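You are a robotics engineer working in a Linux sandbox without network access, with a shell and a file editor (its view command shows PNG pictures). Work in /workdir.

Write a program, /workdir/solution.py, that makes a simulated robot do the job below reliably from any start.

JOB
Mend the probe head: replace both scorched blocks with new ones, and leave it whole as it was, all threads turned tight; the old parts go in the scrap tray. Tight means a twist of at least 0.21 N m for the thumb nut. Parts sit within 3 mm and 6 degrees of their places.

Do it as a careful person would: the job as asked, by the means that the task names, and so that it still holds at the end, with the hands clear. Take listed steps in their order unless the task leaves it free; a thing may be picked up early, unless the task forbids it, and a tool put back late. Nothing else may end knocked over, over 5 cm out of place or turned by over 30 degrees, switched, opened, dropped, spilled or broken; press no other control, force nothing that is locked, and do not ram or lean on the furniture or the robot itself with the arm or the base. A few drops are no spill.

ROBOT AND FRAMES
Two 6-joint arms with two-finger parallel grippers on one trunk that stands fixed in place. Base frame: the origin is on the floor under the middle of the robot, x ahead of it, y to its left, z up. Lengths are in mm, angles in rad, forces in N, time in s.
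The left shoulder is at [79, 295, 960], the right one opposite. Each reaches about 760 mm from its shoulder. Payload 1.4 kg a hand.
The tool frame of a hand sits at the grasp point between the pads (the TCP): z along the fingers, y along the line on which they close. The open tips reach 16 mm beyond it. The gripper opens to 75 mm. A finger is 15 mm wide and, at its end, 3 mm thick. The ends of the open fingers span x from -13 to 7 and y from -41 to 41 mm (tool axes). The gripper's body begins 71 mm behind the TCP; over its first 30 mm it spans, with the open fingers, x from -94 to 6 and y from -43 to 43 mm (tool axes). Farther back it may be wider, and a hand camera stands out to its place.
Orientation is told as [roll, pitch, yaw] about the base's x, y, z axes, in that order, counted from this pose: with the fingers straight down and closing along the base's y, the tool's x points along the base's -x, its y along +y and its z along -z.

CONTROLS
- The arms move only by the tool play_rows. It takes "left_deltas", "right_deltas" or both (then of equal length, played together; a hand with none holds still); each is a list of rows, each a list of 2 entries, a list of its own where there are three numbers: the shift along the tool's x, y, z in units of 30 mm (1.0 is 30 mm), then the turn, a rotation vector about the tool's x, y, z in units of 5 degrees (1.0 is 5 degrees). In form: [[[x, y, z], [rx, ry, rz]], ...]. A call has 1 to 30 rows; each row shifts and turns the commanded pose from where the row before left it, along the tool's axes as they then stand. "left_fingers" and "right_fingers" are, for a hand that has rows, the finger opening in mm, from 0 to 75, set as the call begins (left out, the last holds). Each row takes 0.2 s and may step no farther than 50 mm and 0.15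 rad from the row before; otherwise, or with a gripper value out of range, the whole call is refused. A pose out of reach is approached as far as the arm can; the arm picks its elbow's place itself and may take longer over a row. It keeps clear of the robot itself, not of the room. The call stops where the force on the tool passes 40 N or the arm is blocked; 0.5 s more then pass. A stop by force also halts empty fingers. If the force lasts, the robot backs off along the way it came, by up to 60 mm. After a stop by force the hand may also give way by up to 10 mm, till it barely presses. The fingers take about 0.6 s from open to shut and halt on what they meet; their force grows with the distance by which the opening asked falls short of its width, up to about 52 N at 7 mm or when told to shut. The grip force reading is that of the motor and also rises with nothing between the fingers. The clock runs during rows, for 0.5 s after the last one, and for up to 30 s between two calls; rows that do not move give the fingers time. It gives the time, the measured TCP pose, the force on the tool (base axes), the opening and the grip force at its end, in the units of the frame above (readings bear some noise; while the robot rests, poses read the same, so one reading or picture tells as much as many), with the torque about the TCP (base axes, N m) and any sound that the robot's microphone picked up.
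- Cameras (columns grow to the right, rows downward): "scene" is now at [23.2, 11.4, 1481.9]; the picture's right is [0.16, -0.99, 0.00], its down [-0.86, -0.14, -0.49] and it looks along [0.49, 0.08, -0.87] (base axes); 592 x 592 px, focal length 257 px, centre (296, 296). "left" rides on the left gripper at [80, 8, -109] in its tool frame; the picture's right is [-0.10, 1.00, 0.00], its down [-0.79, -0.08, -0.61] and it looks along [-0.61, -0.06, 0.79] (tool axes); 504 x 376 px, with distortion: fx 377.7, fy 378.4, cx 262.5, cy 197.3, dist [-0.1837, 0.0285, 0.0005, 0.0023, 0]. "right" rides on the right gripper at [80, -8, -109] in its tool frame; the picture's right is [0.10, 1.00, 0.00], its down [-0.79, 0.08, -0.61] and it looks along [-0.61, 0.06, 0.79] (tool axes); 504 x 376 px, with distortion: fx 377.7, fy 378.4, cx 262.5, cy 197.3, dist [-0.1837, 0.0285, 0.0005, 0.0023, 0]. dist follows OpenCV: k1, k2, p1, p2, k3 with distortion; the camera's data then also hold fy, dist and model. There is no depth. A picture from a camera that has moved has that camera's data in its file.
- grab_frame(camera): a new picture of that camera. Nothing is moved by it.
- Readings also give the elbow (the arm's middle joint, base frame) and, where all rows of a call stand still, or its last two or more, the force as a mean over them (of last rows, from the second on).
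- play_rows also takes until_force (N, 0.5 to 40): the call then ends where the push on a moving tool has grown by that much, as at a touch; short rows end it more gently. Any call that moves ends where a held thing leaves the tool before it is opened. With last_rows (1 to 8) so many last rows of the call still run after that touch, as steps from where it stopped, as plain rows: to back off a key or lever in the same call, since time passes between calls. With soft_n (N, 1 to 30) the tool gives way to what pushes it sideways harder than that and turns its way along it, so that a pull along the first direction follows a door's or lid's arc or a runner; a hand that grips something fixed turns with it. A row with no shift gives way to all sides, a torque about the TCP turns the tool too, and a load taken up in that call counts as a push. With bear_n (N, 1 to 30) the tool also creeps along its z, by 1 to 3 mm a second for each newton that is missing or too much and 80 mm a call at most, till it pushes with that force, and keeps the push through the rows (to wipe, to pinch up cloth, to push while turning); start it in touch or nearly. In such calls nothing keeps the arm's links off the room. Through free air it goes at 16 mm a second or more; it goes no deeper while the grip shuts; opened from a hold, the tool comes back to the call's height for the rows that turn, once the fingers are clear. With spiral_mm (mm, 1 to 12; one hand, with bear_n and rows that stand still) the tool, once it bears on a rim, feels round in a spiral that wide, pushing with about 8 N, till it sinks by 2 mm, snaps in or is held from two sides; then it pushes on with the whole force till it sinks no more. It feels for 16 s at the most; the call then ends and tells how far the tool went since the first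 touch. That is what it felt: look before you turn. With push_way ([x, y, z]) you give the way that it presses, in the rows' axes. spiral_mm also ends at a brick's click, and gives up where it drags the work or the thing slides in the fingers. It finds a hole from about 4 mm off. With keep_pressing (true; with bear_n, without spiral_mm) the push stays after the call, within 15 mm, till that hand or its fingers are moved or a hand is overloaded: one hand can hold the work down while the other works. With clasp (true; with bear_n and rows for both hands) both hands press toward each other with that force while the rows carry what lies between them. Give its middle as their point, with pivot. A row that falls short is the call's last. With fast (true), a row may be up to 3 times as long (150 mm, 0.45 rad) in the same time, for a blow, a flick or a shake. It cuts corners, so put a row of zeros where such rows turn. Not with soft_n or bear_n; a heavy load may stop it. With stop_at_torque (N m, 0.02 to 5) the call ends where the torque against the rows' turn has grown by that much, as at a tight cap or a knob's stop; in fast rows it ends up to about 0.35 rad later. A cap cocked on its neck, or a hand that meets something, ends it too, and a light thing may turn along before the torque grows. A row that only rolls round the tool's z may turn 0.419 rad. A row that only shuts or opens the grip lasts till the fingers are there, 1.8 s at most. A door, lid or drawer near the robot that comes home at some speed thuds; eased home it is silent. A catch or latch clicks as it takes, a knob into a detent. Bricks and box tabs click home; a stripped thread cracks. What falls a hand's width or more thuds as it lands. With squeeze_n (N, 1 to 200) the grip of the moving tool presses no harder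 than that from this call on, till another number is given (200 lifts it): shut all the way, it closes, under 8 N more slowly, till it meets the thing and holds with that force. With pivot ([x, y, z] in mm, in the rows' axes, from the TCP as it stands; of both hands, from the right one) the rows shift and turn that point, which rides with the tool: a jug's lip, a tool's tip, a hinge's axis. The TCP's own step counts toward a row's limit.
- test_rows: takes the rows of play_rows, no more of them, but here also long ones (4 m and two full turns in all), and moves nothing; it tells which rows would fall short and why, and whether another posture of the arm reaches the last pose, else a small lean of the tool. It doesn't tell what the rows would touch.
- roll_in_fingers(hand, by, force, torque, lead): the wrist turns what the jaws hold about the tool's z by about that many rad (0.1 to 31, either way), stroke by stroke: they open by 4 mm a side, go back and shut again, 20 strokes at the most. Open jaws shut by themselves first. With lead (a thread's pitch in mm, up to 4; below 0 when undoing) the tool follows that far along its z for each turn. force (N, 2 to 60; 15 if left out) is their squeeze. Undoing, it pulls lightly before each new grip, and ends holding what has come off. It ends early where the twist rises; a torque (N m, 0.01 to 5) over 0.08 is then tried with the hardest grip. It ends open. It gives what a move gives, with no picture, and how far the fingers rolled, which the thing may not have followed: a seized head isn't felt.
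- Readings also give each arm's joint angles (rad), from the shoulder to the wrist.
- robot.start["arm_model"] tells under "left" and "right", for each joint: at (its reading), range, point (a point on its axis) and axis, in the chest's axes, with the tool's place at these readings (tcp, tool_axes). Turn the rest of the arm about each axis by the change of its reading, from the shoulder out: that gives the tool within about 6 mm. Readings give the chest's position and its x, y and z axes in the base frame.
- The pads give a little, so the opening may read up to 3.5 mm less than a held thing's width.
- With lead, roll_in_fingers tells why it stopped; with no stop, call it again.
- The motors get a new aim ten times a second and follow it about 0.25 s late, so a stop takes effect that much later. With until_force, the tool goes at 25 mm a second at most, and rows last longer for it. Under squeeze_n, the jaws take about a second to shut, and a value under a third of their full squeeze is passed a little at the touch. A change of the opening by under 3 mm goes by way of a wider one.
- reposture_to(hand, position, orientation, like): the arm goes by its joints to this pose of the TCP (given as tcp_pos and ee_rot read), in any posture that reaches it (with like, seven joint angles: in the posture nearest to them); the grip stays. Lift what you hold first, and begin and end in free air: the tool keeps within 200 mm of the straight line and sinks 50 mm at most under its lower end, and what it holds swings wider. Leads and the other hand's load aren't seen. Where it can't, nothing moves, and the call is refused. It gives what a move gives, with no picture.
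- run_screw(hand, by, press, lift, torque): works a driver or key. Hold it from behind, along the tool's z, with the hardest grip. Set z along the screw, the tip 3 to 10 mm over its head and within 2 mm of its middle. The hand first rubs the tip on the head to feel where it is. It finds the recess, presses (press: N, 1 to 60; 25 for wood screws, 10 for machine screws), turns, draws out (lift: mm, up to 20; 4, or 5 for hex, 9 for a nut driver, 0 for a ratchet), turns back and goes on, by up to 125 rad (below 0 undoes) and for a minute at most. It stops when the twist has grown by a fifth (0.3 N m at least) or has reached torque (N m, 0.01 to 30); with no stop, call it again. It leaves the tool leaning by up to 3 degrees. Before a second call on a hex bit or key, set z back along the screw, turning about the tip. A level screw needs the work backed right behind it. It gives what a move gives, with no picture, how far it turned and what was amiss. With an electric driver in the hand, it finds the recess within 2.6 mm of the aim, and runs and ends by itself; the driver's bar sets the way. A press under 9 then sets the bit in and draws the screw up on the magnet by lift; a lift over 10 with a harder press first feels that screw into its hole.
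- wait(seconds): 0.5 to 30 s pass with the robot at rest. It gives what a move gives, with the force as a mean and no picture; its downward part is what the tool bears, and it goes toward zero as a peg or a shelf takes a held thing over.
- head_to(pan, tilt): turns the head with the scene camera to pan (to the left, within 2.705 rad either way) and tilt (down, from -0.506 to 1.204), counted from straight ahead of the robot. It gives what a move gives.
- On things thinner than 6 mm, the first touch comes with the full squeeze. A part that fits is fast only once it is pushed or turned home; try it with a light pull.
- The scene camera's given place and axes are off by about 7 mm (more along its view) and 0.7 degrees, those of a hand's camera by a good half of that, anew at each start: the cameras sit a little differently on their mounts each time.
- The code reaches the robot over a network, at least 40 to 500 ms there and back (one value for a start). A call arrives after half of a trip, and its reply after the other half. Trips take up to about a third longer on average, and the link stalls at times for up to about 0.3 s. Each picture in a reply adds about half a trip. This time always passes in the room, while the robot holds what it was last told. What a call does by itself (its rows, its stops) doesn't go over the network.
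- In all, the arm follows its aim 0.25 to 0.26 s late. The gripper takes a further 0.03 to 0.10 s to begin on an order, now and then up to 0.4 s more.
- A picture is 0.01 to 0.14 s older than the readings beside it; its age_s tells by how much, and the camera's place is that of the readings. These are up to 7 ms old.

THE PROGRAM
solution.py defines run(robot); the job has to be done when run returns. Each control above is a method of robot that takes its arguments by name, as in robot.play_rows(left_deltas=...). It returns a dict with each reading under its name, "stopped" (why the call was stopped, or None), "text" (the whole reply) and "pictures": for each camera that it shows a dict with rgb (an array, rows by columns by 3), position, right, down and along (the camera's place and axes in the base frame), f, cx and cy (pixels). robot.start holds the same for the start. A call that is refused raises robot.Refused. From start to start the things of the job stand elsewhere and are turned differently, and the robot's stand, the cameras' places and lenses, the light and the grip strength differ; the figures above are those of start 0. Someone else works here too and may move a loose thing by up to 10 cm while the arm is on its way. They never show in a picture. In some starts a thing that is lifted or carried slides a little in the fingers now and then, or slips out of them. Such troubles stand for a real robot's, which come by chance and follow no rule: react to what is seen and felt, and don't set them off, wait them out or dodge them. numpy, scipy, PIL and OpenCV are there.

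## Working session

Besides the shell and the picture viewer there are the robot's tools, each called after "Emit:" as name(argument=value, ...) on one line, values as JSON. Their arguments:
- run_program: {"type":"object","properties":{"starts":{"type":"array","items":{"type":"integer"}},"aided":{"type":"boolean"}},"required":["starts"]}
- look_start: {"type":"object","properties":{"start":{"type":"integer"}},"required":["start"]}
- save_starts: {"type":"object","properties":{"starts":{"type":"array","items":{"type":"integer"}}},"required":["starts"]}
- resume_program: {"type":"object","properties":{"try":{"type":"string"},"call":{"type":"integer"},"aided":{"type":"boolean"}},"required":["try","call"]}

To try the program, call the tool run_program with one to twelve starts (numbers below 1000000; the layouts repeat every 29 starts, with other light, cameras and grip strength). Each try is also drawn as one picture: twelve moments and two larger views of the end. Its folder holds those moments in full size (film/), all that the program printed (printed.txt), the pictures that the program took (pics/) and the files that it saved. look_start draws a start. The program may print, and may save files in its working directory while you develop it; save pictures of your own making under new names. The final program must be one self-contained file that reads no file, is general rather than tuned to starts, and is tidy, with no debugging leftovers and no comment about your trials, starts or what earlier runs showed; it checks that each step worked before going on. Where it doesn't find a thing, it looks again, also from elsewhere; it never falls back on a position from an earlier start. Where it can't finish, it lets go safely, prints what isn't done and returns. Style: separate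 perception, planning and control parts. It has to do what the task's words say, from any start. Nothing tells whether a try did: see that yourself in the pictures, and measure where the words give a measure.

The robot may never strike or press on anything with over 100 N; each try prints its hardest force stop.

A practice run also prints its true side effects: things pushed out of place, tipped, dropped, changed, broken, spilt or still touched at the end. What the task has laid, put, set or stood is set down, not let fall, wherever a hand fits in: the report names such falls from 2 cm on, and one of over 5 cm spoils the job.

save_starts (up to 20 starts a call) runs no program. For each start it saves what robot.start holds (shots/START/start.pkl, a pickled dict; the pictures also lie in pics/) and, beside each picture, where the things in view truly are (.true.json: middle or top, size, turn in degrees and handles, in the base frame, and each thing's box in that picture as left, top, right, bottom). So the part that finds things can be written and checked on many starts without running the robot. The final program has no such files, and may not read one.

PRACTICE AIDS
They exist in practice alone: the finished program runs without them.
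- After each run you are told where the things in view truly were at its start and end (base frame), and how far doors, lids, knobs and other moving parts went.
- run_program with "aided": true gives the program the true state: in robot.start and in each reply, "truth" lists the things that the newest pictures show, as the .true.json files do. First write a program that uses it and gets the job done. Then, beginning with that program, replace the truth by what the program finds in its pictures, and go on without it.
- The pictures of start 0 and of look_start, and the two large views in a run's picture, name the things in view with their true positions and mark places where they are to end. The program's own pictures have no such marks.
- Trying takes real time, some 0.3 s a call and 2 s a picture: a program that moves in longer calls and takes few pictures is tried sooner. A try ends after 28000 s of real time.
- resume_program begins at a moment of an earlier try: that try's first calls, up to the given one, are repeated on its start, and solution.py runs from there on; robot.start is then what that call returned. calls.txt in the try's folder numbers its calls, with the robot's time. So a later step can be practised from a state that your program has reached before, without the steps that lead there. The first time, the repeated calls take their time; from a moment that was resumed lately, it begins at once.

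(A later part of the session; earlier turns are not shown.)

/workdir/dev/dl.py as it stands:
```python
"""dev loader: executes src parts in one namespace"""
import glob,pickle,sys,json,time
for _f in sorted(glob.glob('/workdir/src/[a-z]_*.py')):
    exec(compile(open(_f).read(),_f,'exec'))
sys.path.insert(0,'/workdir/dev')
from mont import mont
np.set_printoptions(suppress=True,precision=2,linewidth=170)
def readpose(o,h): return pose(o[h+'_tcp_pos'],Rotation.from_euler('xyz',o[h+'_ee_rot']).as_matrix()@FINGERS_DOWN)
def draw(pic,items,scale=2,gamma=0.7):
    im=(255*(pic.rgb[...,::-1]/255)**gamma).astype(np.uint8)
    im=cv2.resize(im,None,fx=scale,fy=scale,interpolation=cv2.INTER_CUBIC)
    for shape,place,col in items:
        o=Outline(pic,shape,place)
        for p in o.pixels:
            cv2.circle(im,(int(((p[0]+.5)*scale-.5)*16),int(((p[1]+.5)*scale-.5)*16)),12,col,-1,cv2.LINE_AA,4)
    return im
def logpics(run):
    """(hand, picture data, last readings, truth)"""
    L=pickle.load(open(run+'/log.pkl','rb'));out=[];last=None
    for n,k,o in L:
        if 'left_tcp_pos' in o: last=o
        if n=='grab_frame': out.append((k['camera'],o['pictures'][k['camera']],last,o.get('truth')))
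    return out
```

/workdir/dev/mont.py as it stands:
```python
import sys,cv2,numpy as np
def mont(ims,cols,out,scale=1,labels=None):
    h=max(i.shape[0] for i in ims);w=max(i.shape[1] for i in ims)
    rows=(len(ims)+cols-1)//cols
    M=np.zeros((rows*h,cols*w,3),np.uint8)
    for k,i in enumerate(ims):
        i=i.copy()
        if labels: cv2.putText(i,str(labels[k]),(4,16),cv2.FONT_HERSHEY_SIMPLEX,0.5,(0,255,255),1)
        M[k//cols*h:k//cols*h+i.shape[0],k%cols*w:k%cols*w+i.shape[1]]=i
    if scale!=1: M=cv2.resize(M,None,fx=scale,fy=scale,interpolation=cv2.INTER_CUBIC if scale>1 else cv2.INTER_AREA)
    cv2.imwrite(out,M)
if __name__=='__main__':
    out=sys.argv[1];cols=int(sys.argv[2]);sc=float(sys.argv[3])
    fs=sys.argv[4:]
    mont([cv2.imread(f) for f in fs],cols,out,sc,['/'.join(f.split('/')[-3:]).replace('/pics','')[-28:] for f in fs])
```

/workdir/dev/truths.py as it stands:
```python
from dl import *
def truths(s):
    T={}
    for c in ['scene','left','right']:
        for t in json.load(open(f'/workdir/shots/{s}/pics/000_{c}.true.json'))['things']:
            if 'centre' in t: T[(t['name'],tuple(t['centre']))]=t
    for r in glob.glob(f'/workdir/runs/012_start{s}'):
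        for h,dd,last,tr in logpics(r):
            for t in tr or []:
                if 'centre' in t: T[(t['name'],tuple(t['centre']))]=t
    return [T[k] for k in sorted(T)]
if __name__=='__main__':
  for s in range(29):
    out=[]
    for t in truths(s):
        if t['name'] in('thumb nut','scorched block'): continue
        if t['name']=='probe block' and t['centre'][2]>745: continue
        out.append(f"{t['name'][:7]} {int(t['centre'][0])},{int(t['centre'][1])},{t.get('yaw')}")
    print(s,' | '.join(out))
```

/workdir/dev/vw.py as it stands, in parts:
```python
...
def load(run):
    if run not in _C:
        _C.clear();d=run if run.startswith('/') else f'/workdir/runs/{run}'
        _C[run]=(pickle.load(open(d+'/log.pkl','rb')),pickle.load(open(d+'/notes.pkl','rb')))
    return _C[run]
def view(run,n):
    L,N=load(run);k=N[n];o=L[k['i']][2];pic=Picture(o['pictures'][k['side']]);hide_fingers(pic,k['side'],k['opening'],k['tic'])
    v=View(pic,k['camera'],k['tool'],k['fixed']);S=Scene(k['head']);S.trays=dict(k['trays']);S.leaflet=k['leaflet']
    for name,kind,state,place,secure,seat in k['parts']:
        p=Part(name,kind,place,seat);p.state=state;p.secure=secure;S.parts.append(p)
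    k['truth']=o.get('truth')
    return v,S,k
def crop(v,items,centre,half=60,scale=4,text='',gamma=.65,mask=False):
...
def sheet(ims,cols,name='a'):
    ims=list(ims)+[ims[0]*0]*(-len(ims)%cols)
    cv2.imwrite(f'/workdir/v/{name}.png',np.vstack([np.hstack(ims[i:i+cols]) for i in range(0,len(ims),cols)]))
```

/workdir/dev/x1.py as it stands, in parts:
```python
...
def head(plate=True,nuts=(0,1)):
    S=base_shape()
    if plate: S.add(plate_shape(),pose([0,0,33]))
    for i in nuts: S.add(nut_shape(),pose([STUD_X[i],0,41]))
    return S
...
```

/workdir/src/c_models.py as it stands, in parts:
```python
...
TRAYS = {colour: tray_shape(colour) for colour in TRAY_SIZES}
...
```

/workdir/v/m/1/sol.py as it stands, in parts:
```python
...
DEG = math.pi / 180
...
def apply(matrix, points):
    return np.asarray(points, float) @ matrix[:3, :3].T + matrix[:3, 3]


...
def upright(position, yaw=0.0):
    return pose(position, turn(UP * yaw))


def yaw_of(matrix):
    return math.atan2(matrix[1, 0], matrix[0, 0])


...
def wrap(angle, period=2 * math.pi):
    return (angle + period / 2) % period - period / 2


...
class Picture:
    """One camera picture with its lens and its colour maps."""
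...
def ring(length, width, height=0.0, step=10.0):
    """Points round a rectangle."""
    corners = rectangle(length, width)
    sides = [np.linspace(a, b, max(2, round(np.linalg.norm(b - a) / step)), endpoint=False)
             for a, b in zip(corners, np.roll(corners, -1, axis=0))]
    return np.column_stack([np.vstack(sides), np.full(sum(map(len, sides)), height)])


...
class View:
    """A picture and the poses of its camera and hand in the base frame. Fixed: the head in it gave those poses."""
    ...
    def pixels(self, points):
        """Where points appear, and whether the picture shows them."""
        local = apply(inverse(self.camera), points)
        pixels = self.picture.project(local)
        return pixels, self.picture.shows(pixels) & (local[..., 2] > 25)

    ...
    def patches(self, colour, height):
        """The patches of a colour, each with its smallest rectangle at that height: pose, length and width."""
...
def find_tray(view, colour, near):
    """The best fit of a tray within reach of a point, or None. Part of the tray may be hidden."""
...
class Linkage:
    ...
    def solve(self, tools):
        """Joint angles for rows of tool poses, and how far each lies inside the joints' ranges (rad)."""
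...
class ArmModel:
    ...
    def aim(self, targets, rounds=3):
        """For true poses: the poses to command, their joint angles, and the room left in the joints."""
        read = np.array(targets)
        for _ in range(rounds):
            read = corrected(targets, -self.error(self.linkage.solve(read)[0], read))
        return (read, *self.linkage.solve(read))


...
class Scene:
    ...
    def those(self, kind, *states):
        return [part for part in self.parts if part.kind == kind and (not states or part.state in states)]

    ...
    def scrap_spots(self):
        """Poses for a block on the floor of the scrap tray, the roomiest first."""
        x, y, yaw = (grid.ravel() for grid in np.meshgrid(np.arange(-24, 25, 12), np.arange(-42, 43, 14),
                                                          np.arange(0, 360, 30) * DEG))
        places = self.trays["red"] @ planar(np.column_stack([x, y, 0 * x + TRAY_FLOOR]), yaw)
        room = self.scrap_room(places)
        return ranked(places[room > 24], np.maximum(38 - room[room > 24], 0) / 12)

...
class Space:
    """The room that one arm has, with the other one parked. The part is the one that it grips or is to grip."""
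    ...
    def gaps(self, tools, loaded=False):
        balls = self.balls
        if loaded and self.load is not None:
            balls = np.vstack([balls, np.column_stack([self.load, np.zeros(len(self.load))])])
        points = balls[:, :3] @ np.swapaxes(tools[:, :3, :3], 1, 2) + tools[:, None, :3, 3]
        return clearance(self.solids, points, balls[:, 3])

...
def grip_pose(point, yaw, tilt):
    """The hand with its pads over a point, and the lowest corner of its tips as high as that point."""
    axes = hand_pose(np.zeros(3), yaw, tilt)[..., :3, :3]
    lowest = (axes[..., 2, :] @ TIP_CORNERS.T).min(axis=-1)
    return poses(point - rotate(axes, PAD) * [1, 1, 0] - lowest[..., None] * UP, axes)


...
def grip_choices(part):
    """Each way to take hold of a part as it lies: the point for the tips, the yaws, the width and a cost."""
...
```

```bash
cd /workdir; dev/tv 016_start16 110 128 | cut -c1-230; cd dev; cat >> dl.py <<'E'
def load_ck(path):
    import types
    m=types.ModuleType('devsol');m.__dict__.update(globals());sys.modules['devsol']=m
    return pickle.load(open(path,'rb'))[0]
E
cat > b_tmp.py <<'E'
from vw import *
J=load_ck('/workdir/runs/016_start16/ck_192.pkl');S=J.scene;m=J.arms['right'].model
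print(S.head[:3,3],m.linkage.limits,m.linkage.points)
for p in S.those('new','loose'):
    print(p.place[:3,3],yaw_of(p.place)/DEG)
    for point,yaws,width,skew,extra in grip_choices(p):
        for yaw in yaws:
            if abs(wrap(yaw-.2))>.7: continue
            T=grip_pose(point,np.full(5,yaw),np.array([41,46,50,54,58])*DEG)
            sp=Space(m,S,width+6+20*math.sin(skew),p)
            print(round(point[2]-720),round(yaw/DEG),width,round(skew/DEG),'room',m.aim(T)[2],'raw',m.linkage.solve(T)[1],'gap',sp.gaps(T))
E
python b_tmp.py
```

```text
[114] r swing<swing_back f=41 tcp [91.1 0.8 72.1] lag [-0.1 0.7 -0.5] [0 -0.2 -0.1] F [-6 -2 0] Tz 0.04 w 41.0 
[115] r swing<stroke f=20 tcp [98.5 -1.6 72.4] lag [-0.5 0.9 0] [0.1 0.4 0.7] F [4 4 2] Tz -0.02 w 27.1 
[116] r comes_up<unscrew tcp [97.9 -1.9 75] lag [0.1 0.7 2.8] [0.2 0.2 0.6] F [-1 0 -1] Tz 0.0 w 27.1 
[117] r comes_up<unscrew tcp [98.4 -3 79.9] lag [0.5 1.8 4.4] [0.3 -0.1 0.6] F [1 1 -2] Tz 0.01 w 27.1 
[118] r travel<put_down tcp [227.2 -91.6 40.3] lag [0 0 0] [0 0 0] F [4 0 -2] Tz 0.01 w 20.2 load [229.5 -87.6 16.3] stopped in row 24 (right hand): the held
TROUBLE the right hand was stopped: stopped in row 24 (right hand): the held thing left the tool; the commanded pose is now the measured one
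STEP set the right thumb nut down from call 118 t 279.8
[119] r travel<put_down tcp [239.2 -74.3 44.7] lag [-2.4 -0.2 -2.7] [0 0.7 0] F [-6 -1 0] Tz 0.05 w 20.2 load [241.7 -70 20.9] 
[121] LOOK r look_with_load<put_down<set_aside fixed=False [0.1 0 0.2] [0 0 0] tilt 15
 hold None
[122] r move<put_down tcp [238.4 -75.2 34.7] lag [-1.1 -0.1 -3.7] [0 0.5 0] F [-1 -1 1] Tz -0.01 w 20.2 load [240.9 -71 10.8] 
[123] r sink<put_down tcp [238.6 -74.7 23.4] lag [-1.6 -0.4 -3.2] [0 0.3 0] F [-2 0 1] Tz 0.02 w 20.2 load [241 -70.5 -0.5] 
[124] r sink<put_down tcp [238.6 -74.7 21] lag [-1.6 -0.4 -3.3] [0 0.4 -0.1] F [-1 0 2] Tz 0.04 w 20.2 load [241 -70.4 -2.8] 
[125] r sink<put_down tcp [239 -74.7 19.6] lag [-1.9 -0.1 -4.4] [0 0.5 0] F [0 0 0] Tz 0.01 w 20.2 load [241.5 -70.4 -4.2] 
[126] r sink<put_down tcp [238.6 -74.6 16.8] lag [-1.6 -0.4 -4.1] [0 0.3 -0.1] F [1 0 4] Tz 0.04 w 20.2 load [241 -70.4 -7.1] 
[127] r sink<put_down tcp [238.7 -75 16.4] lag [-1.4 -0.1 -6.2] [0 0.4 0] F [-1 -1 5] Tz -0.02 w 20.2 load [241.1 -70.8 -7.4] 
[128] r set_fingers<let_go f=29 tcp [236.9 -74.5 16.5] lag [-0.5 -1.7 -6.3] [-0.5 0 0] F [1 0 6] Tz -0.05 w 29.2 
[129] r let_go<put_down tcp [236.7 -74.1 40.2] lag [-0.8 -2.1 0] [-0.4 0.2 -0.1] F [1 0 -1] Tz 0.0 w 29.2 
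STEP take the guard plate off from call 129 t 291.2
[466.51 -23.28 720.  ] [[-2.58  3.02]
 [-1.54  2.06]
 [ 0.03  3.05]
 [-1.54  1.54]
 [ 0.03  3.11]
 [-2.06  2.06]] [[  60.14 -300.11  919.2 ]
 [  78.94 -293.22  960.1 ]
 [ 160.55 -263.33 1209.4 ]
 [ 397.16 -176.78 1197.4 ]
 [ 434.37 -163.19 1123.4 ]
 [ 397.26 -176.48 1088.1 ]]
[ 729.23 -158.25  724.  ] 82.46016982749188
14 46 23.6 36 room [-1.75 -1.13 -0.67 -0.25  0.09] raw [-1.57 -0.94 -0.48 -0.07  0.14] gap [  1.77   0.83  -0.55  -3.66 -14.52]
14 37 23.6 45 room [-1.3  -0.63 -0.14  0.13  0.21] raw [-1.13 -0.46  0.04  0.17  0.24] gap [  1.77   0.83  -9.85 -20.66 -23.19]
14 -8 29.6 0 room [-1.03 -0.33  0.1   0.2   0.26] raw [-0.92 -0.23  0.13  0.22  0.27] gap [  6.38   6.38   4.15  -6.66 -14.52]
14 -20 29.6 12 room [-1.51 -0.86 -0.38  0.05  0.16] raw [-1.42 -0.77 -0.3   0.09  0.18] gap [  5.59   2.83  -5.84  -6.66 -17.52]
14 4 29.6 12 room [-0.79 -0.07  0.17  0.24  0.29] raw [-0.66  0.06  0.19  0.26  0.31] gap [  4.05   4.16   4.24  -3.66 -14.52]
14 16 29.6 24 room [-0.77 -0.05  0.17  0.24  0.3 ] raw [-0.63  0.08  0.2   0.27  0.31] gap [  3.05   0.83  -2.86  -3.66 -14.52]
14 28 29.6 36 room [-0.99 -0.28  0.12  0.21  0.26] raw [-0.83 -0.13  0.16  0.23  0.29] gap [  2.96   0.83  -9.85 -20.66 -30.53]
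14 37 29.6 45 room [-1.3  -0.63 -0.14  0.13  0.21] raw [-1.13 -0.46  0.04  0.17  0.24] gap [  1.77   0.83  -9.85 -20.66 -23.19]
18 46 23.6 36 room [-1.75 -1.13 -0.66 -0.24  0.09] raw [-1.58 -0.94 -0.48 -0.06  0.14] gap [  2.44   1.96  -0.55  -0.61 -11.02]
18 37 23.6 45 room [-1.3  -0.63 -0.14  0.14  0.21] raw [-1.13 -0.46  0.04  0.18  0.24] gap [  4.01   3.43  -6.35 -17.16 -23.19]
18 -8 29.6 0 room [-1.03 -0.33  0.1   0.2   0.26] raw [-0.92 -0.22  0.13  0.22  0.27] gap [  6.38   6.38   6.38  -3.16 -11.53]
18 -20 29.6 12 room [-1.52 -0.86 -0.38  0.06  0.17] raw [-1.42 -0.77 -0.3   0.09  0.18] gap [  5.65   5.49  -4.35  -6.42 -14.02]
18 4 29.6 12 room [-0.79 -0.06  0.17  0.24  0.3 ] raw [-0.66  0.06  0.19  0.26  0.31] gap [  5.65   5.32   5.04  -0.16 -11.02]
18 16 29.6 24 room [-0.77 -0.05  0.17  0.25  0.3 ] raw [-0.63  0.08  0.2   0.27  0.32] gap [  5.46   4.33  -2.86  -2.96 -11.02]
18 28 29.6 36 room [-0.99 -0.28  0.12  0.21  0.26] raw [-0.83 -0.13  0.16  0.23  0.29] gap [  5.27   4.33  -6.35 -17.16 -28.02]
18 37 29.6 45 room [-1.3  -0.63 -0.14  0.14  0.21] raw [-1.13 -0.46  0.04  0.18  0.24] gap [  1.87   1.5   -6.35 -17.16 -23.19]
[711.02 -86.97 724.  ] 88.58239094436051
14 44 23.6 45 room [-1.28 -0.61 -0.12  0.14  0.21] raw [-1.17 -0.5  -0.01  0.17  0.23] gap [ 10.     8.9    7.15  -3.66 -14.52]
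14 -1 29.6 0 room [-1.01 -0.31  0.11  0.2   0.26] raw [-0.96 -0.26  0.12  0.21  0.27] gap [ -4.79 -12.42 -13.69 -18.66 -29.52]
14 -13 29.6 12 room [-1.49 -0.84 -0.36  0.06  0.17] raw [-1.46 -0.81 -0.34  0.08  0.17] gap [  7.44   2.83  -7.85 -18.66 -29.52]
14 11 29.6 12 room [-0.77 -0.05  0.17  0.24  0.3 ] raw [-0.69  0.04  0.19  0.26  0.31] gap [ -0.78  -3.1   -7.85 -17.82 -17.76]
14 -25 29.6 24 room [-2.22 -1.64 -1.21 -0.82 -0.46] raw [-2.2  -1.64 -1.21 -0.83 -0.47] gap [ -4.64  -9.5  -13.79 -18.41 -23.36]
14 23 29.6 24 room [-0.75 -0.03  0.17  0.25  0.3 ] raw [-0.66  0.06  0.19  0.26  0.31] gap [ 10.    10.     4.15  -6.66 -14.52]
14 35 29.6 36 room [-0.96 -0.26  0.12  0.21  0.27] raw [-0.86 -0.16  0.15  0.23  0.28] gap [ 10.    10.     7.15  -3.66 -14.52]
14 44 29.6 45 room [-1.28 -0.61 -0.12  0.14  0.21] raw [-1.17 -0.5  -0.01  0.17  0.23] gap [ 10.     8.9    7.15  -3.66 -14.52]
18 44 23.6 45 room [-1.28 -0.6  -0.12  0.14  0.21] raw [-1.17 -0.49 -0.    0.17  0.23] gap [ 13.13   8.9    7.64  -0.16 -11.02]
18 -1 29.6 0 room [-1.01 -0.31  0.11  0.2   0.26] raw [-0.96 -0.26  0.13  0.21  0.27] gap [ -4.79 -11.67 -13.69 -15.16 -26.02]
18 -13 29.6 12 room [-1.5  -0.84 -0.36  0.07  0.17] raw [-1.46 -0.81 -0.33  0.08  0.18] gap [  7.44   5.98  -4.35 -15.16 -26.02]
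18 11 29.6 12 room [-0.77 -0.04  0.17  0.25  0.3 ] raw [-0.7   0.04  0.19  0.26  0.31] gap [  1.44  -3.1   -4.35 -15.16 -17.76]
18 -25 29.6 24 room [-2.22 -1.64 -1.21 -0.81 -0.45] raw [-2.21 -1.64 -1.21 -0.82 -0.46] gap [ -3.06  -7.92 -12.21 -16.84 -21.78]
18 23 29.6 24 room [-0.75 -0.03  0.18  0.25  0.3 ] raw [-0.66  0.06  0.19  0.26  0.31] gap [ 13.5   11.22   7.65  -3.16 -11.52]
18 35 29.6 36 room [-0.96 -0.26  0.12  0.21  0.27] raw [-0.87 -0.16  0.15  0.23  0.28] gap [ 13.5   13.5   10.65  -0.16 -11.02]
18 44 29.6 45 room [-1.28 -0.6  -0.12  0.14  0.21] raw [-1.17 -0.49 -0.    0.17  0.23] gap [ 10.8    8.9    7.64  -0.16 -11.02]
```

```bash
cd /workdir/dev; cat > b_tmp.py <<'E'
from vw import *
L,N=load('016_start16')
for n in range(110,150):
    o=L[n][2]
    if n==118: print(o['text'][:900]);print(len(L[n][1]['right_deltas']))
    t=[(t['centre'],t['tilt']) for t in o.get('truth') or [] if t['name']=='thumb nut']
    if t and L[n][0]=='grab_frame': print(n,t)
print(N[121]['head'],apply(N[121]['head'],[229.5,-87.6,16]))
ims=[]
v,S,k=view('016_start16',121);ims.append(draw(v.picture,[],1))
for n in (826,829,832,835,838):
    L,N=load('016_start2');n=min(N,key=lambda m:abs(m-n));v,S,k=view('016_start2',n);ims.append(draw(v.picture,[],1));print(n)
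sheet(ims,3)
E
python b_tmp.py; ls ../runs/016_start16
```

```text
clock: 279.8
left_tcp_pos: [201.7, 323.6, 987.5]
left_ee_rot: [-0.037, 0.011, 0.239]
left_ft_force: [0.5, 0.3, 1.1]
left_torque: [-0.01, -0.02, 0.0]
left_gripper_width: 36.1
left_grasp_force: 0.0
left_joint angles: [-0.215, -0.316, 0.0, 2.063, 1.405, 1.534, 0.024]
left_elbow: [-1.1, 287.0, 1210.9]
right_tcp_pos: [556.5, -259.5, 758.0]
right_ee_rot: [-0.005, -0.204, 0.292]
right_ft_force: [3.7, 0.2, -1.6]
right_torque: [-0.01, -0.03, 0.01]
right_gripper_width: 20.2
right_grasp_force: 0.1
right_joint angles: [0.087, 1.086, 0.0, 1.052, 0.803, 1.534, -0.201]
right_elbow: [312.9, -277.9, 1083.0]
right joints allow a turn about the tool's z of: [2.269, -1.92]
chest position: [0.2, -0.1, 960.1]
chest axes: [[1.0, 0.0, 0.0], [0.0, 1.0, 0.0], [0.0, 0.0, 1.0]]
head pan, tilt: [0.002, 0.998]
stopped in row 24 (right hand): the held thing left the tool; the commanded pose is now the measured one
25
121 [([281.0, -25.0, 728.0], 0), ([508.0, -242.0, 728.0], 0)]
132 [([281.0, -25.0, 728.0], 0), ([508.0, -242.0, 728.0], 0)]
140 [([281.0, -25.0, 728.0], 0), ([508.0, -242.0, 728.0], 0)]
148 [([281.0, -25.0, 728.0], 0), ([508.0, -242.0, 729.0], 4)]
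[[  0.71   0.71  -0.   466.51]
 [ -0.71   0.71   0.   -23.28]
 [ -0.     0.     1.   720.  ]
 [  0.     0.     0.     1.  ]] [ 566.26 -247.76  736.  ]
825
828
831
834
837
calls.txt
ck_0.pkl
ck_118.pkl
ck_129.pkl
ck_145.pkl
ck_151.pkl
ck_171.pkl
ck_189.pkl
ck_192.pkl
ck_5.pkl
ck_68.pkl
film
film.png
log.pkl
notes.pkl
pics
printed.txt
solution.py
trace.txt
```

View /workdir/v/a.png

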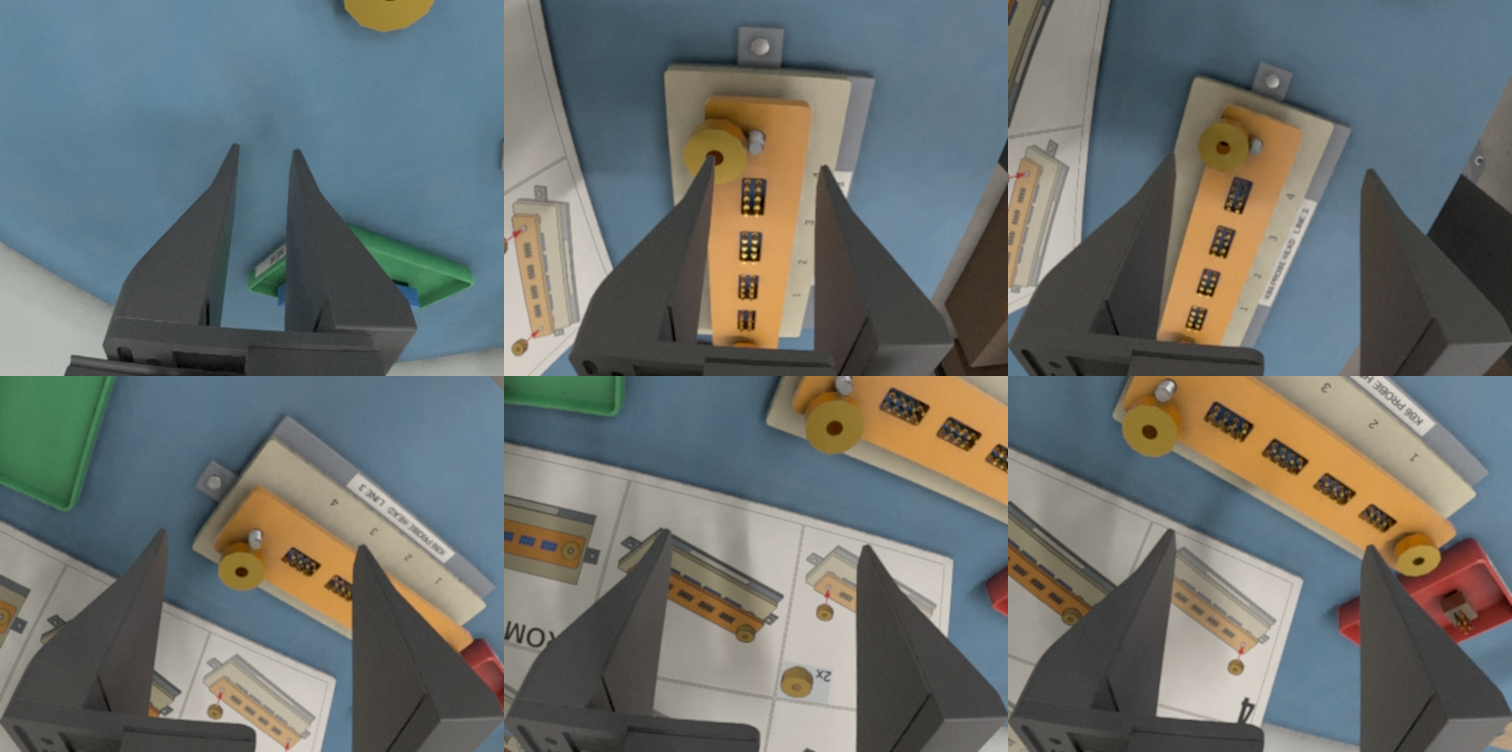

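```bash
cd /workdir/dev; cat > b_tmp.py <<'E'
from vw import *
from truths import truths
ims=[]
for s in (5,1,3,13,22,26):
    for r in glob.glob(f'/workdir/runs/012_start{s}'):
        tr=[t for t in truths(s) if t['name']=='scrap tray'][0]
        for h,dd,last,_ in logpics(r):
            if h!='scene': continue
            pic=Picture(dd);v=View(pic,pic.given_pose)
            mask=np.zeros(pic.hidden.shape,np.uint8);cv2.fillPoly(mask,[v.pixels(ring(170,830,897)+[80,0,0])[0].astype(np.int32)],1);pic.hidden=mask>0
            f=find_tray(v,'red',np.array([424,0,720]))
            print(s,tr['centre'],tr['yaw'],last['head pan, tilt'],f and (f.place[:2,3],round(yaw_of(f.place)/DEG),round(f.support,2),round(f.count)),[(round(p.length),round(p.width)) for p in v.patches('red',24)][:3])
            ims.append(crop(v,[(TRAYS['red'],upright([*tr['centre'][:2],720],tr['yaw']*DEG),(0,255,0))],np.array(tr['centre'],float),60,3,str(s),mask=True))
sheet(ims[:8],4)
for s in range(29):
    T=truths(s);print(s,[t['centre'][:2] for t in T if t['name']=='scrap tray'],end='; ')
E
python b_tmp.py
```

```text
5 [198.0, 121.0, 735.0] -44.0 [-0.108, 1.152] None [(150, 76)]
5 [198.0, 121.0, 735.0] -44.0 [-0.002, 1.002] None [(154, 76)]
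5 [198.0, 121.0, 735.0] -44.0 [-0.002, 1.0] None [(154, 76)]
1 [231.0, 203.0, 735.0] -49.0 [0.068, 1.155] (array([221.67, 198.31]), 130, np.float64(0.91), 47) [(139, 109)]
1 [231.0, 203.0, 735.0] -49.0 [-0.002, 0.998] (array([221.51, 199.  ]), 130, np.float64(0.91), 49) [(145, 108)]
1 [231.0, 203.0, 735.0] -49.0 [-0.002, 0.998] (array([221.47, 199.09]), 130, np.float64(0.91), 49) [(145, 108)]
3 [218.0, 151.0, 735.0] -70.0 [-0.021, 1.159] (array([220.44, 152.92]), 109, np.float64(0.92), 46) [(108, 107)]
3 [218.0, 151.0, 735.0] -70.0 [0.0, 1.002] (array([220.97, 153.16]), 109, np.float64(0.92), 48) [(114, 108)]
3 [218.0, 151.0, 735.0] -70.0 [0.0, 1.002] (array([221.02, 153.14]), 109, np.float64(0.91), 48) [(114, 107)]
0 [[353.0, 265.0]]; 1 [[231.0, 203.0]]; 2 [[562.0, 153.0]]; 3 [[218.0, 151.0]]; 4 [[271.0, 136.0]]; 5 [[198.0, 121.0]]; 6 [[297.0, 151.0]]; 7 [[326.0, 175.0]]; 8 [[290.0, 207.0]]; 9 [[271.0, 218.0]]; 10 [[394.0, 187.0]]; 11 [[234.0, 130.0]]; 12 [[581.0, 190.0]]; 13 [[259.0, 216.0]]; 14 [[246.0, 232.0]]; 15 [[270.0, 158.0]]; 16 [[269.0, 124.0]]; 17 [[270.0, 139.0]]; 18 [[302.0, 227.0]]; 19 [[238.0, 251.0]]; 20 [[286.0, 144.0]]; 21 [[255.0, 216.0]]; 22 [[200.0, 116.0]]; 23 [[263.0, -48.0]]; 24 [[531.0, 178.0]]; 25 [[227.0, 124.0]]; 26 [[224.0, 106.0]]; 27 [[250.0, 196.0]]; 28 [[401.0, 137.0]]; 
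```

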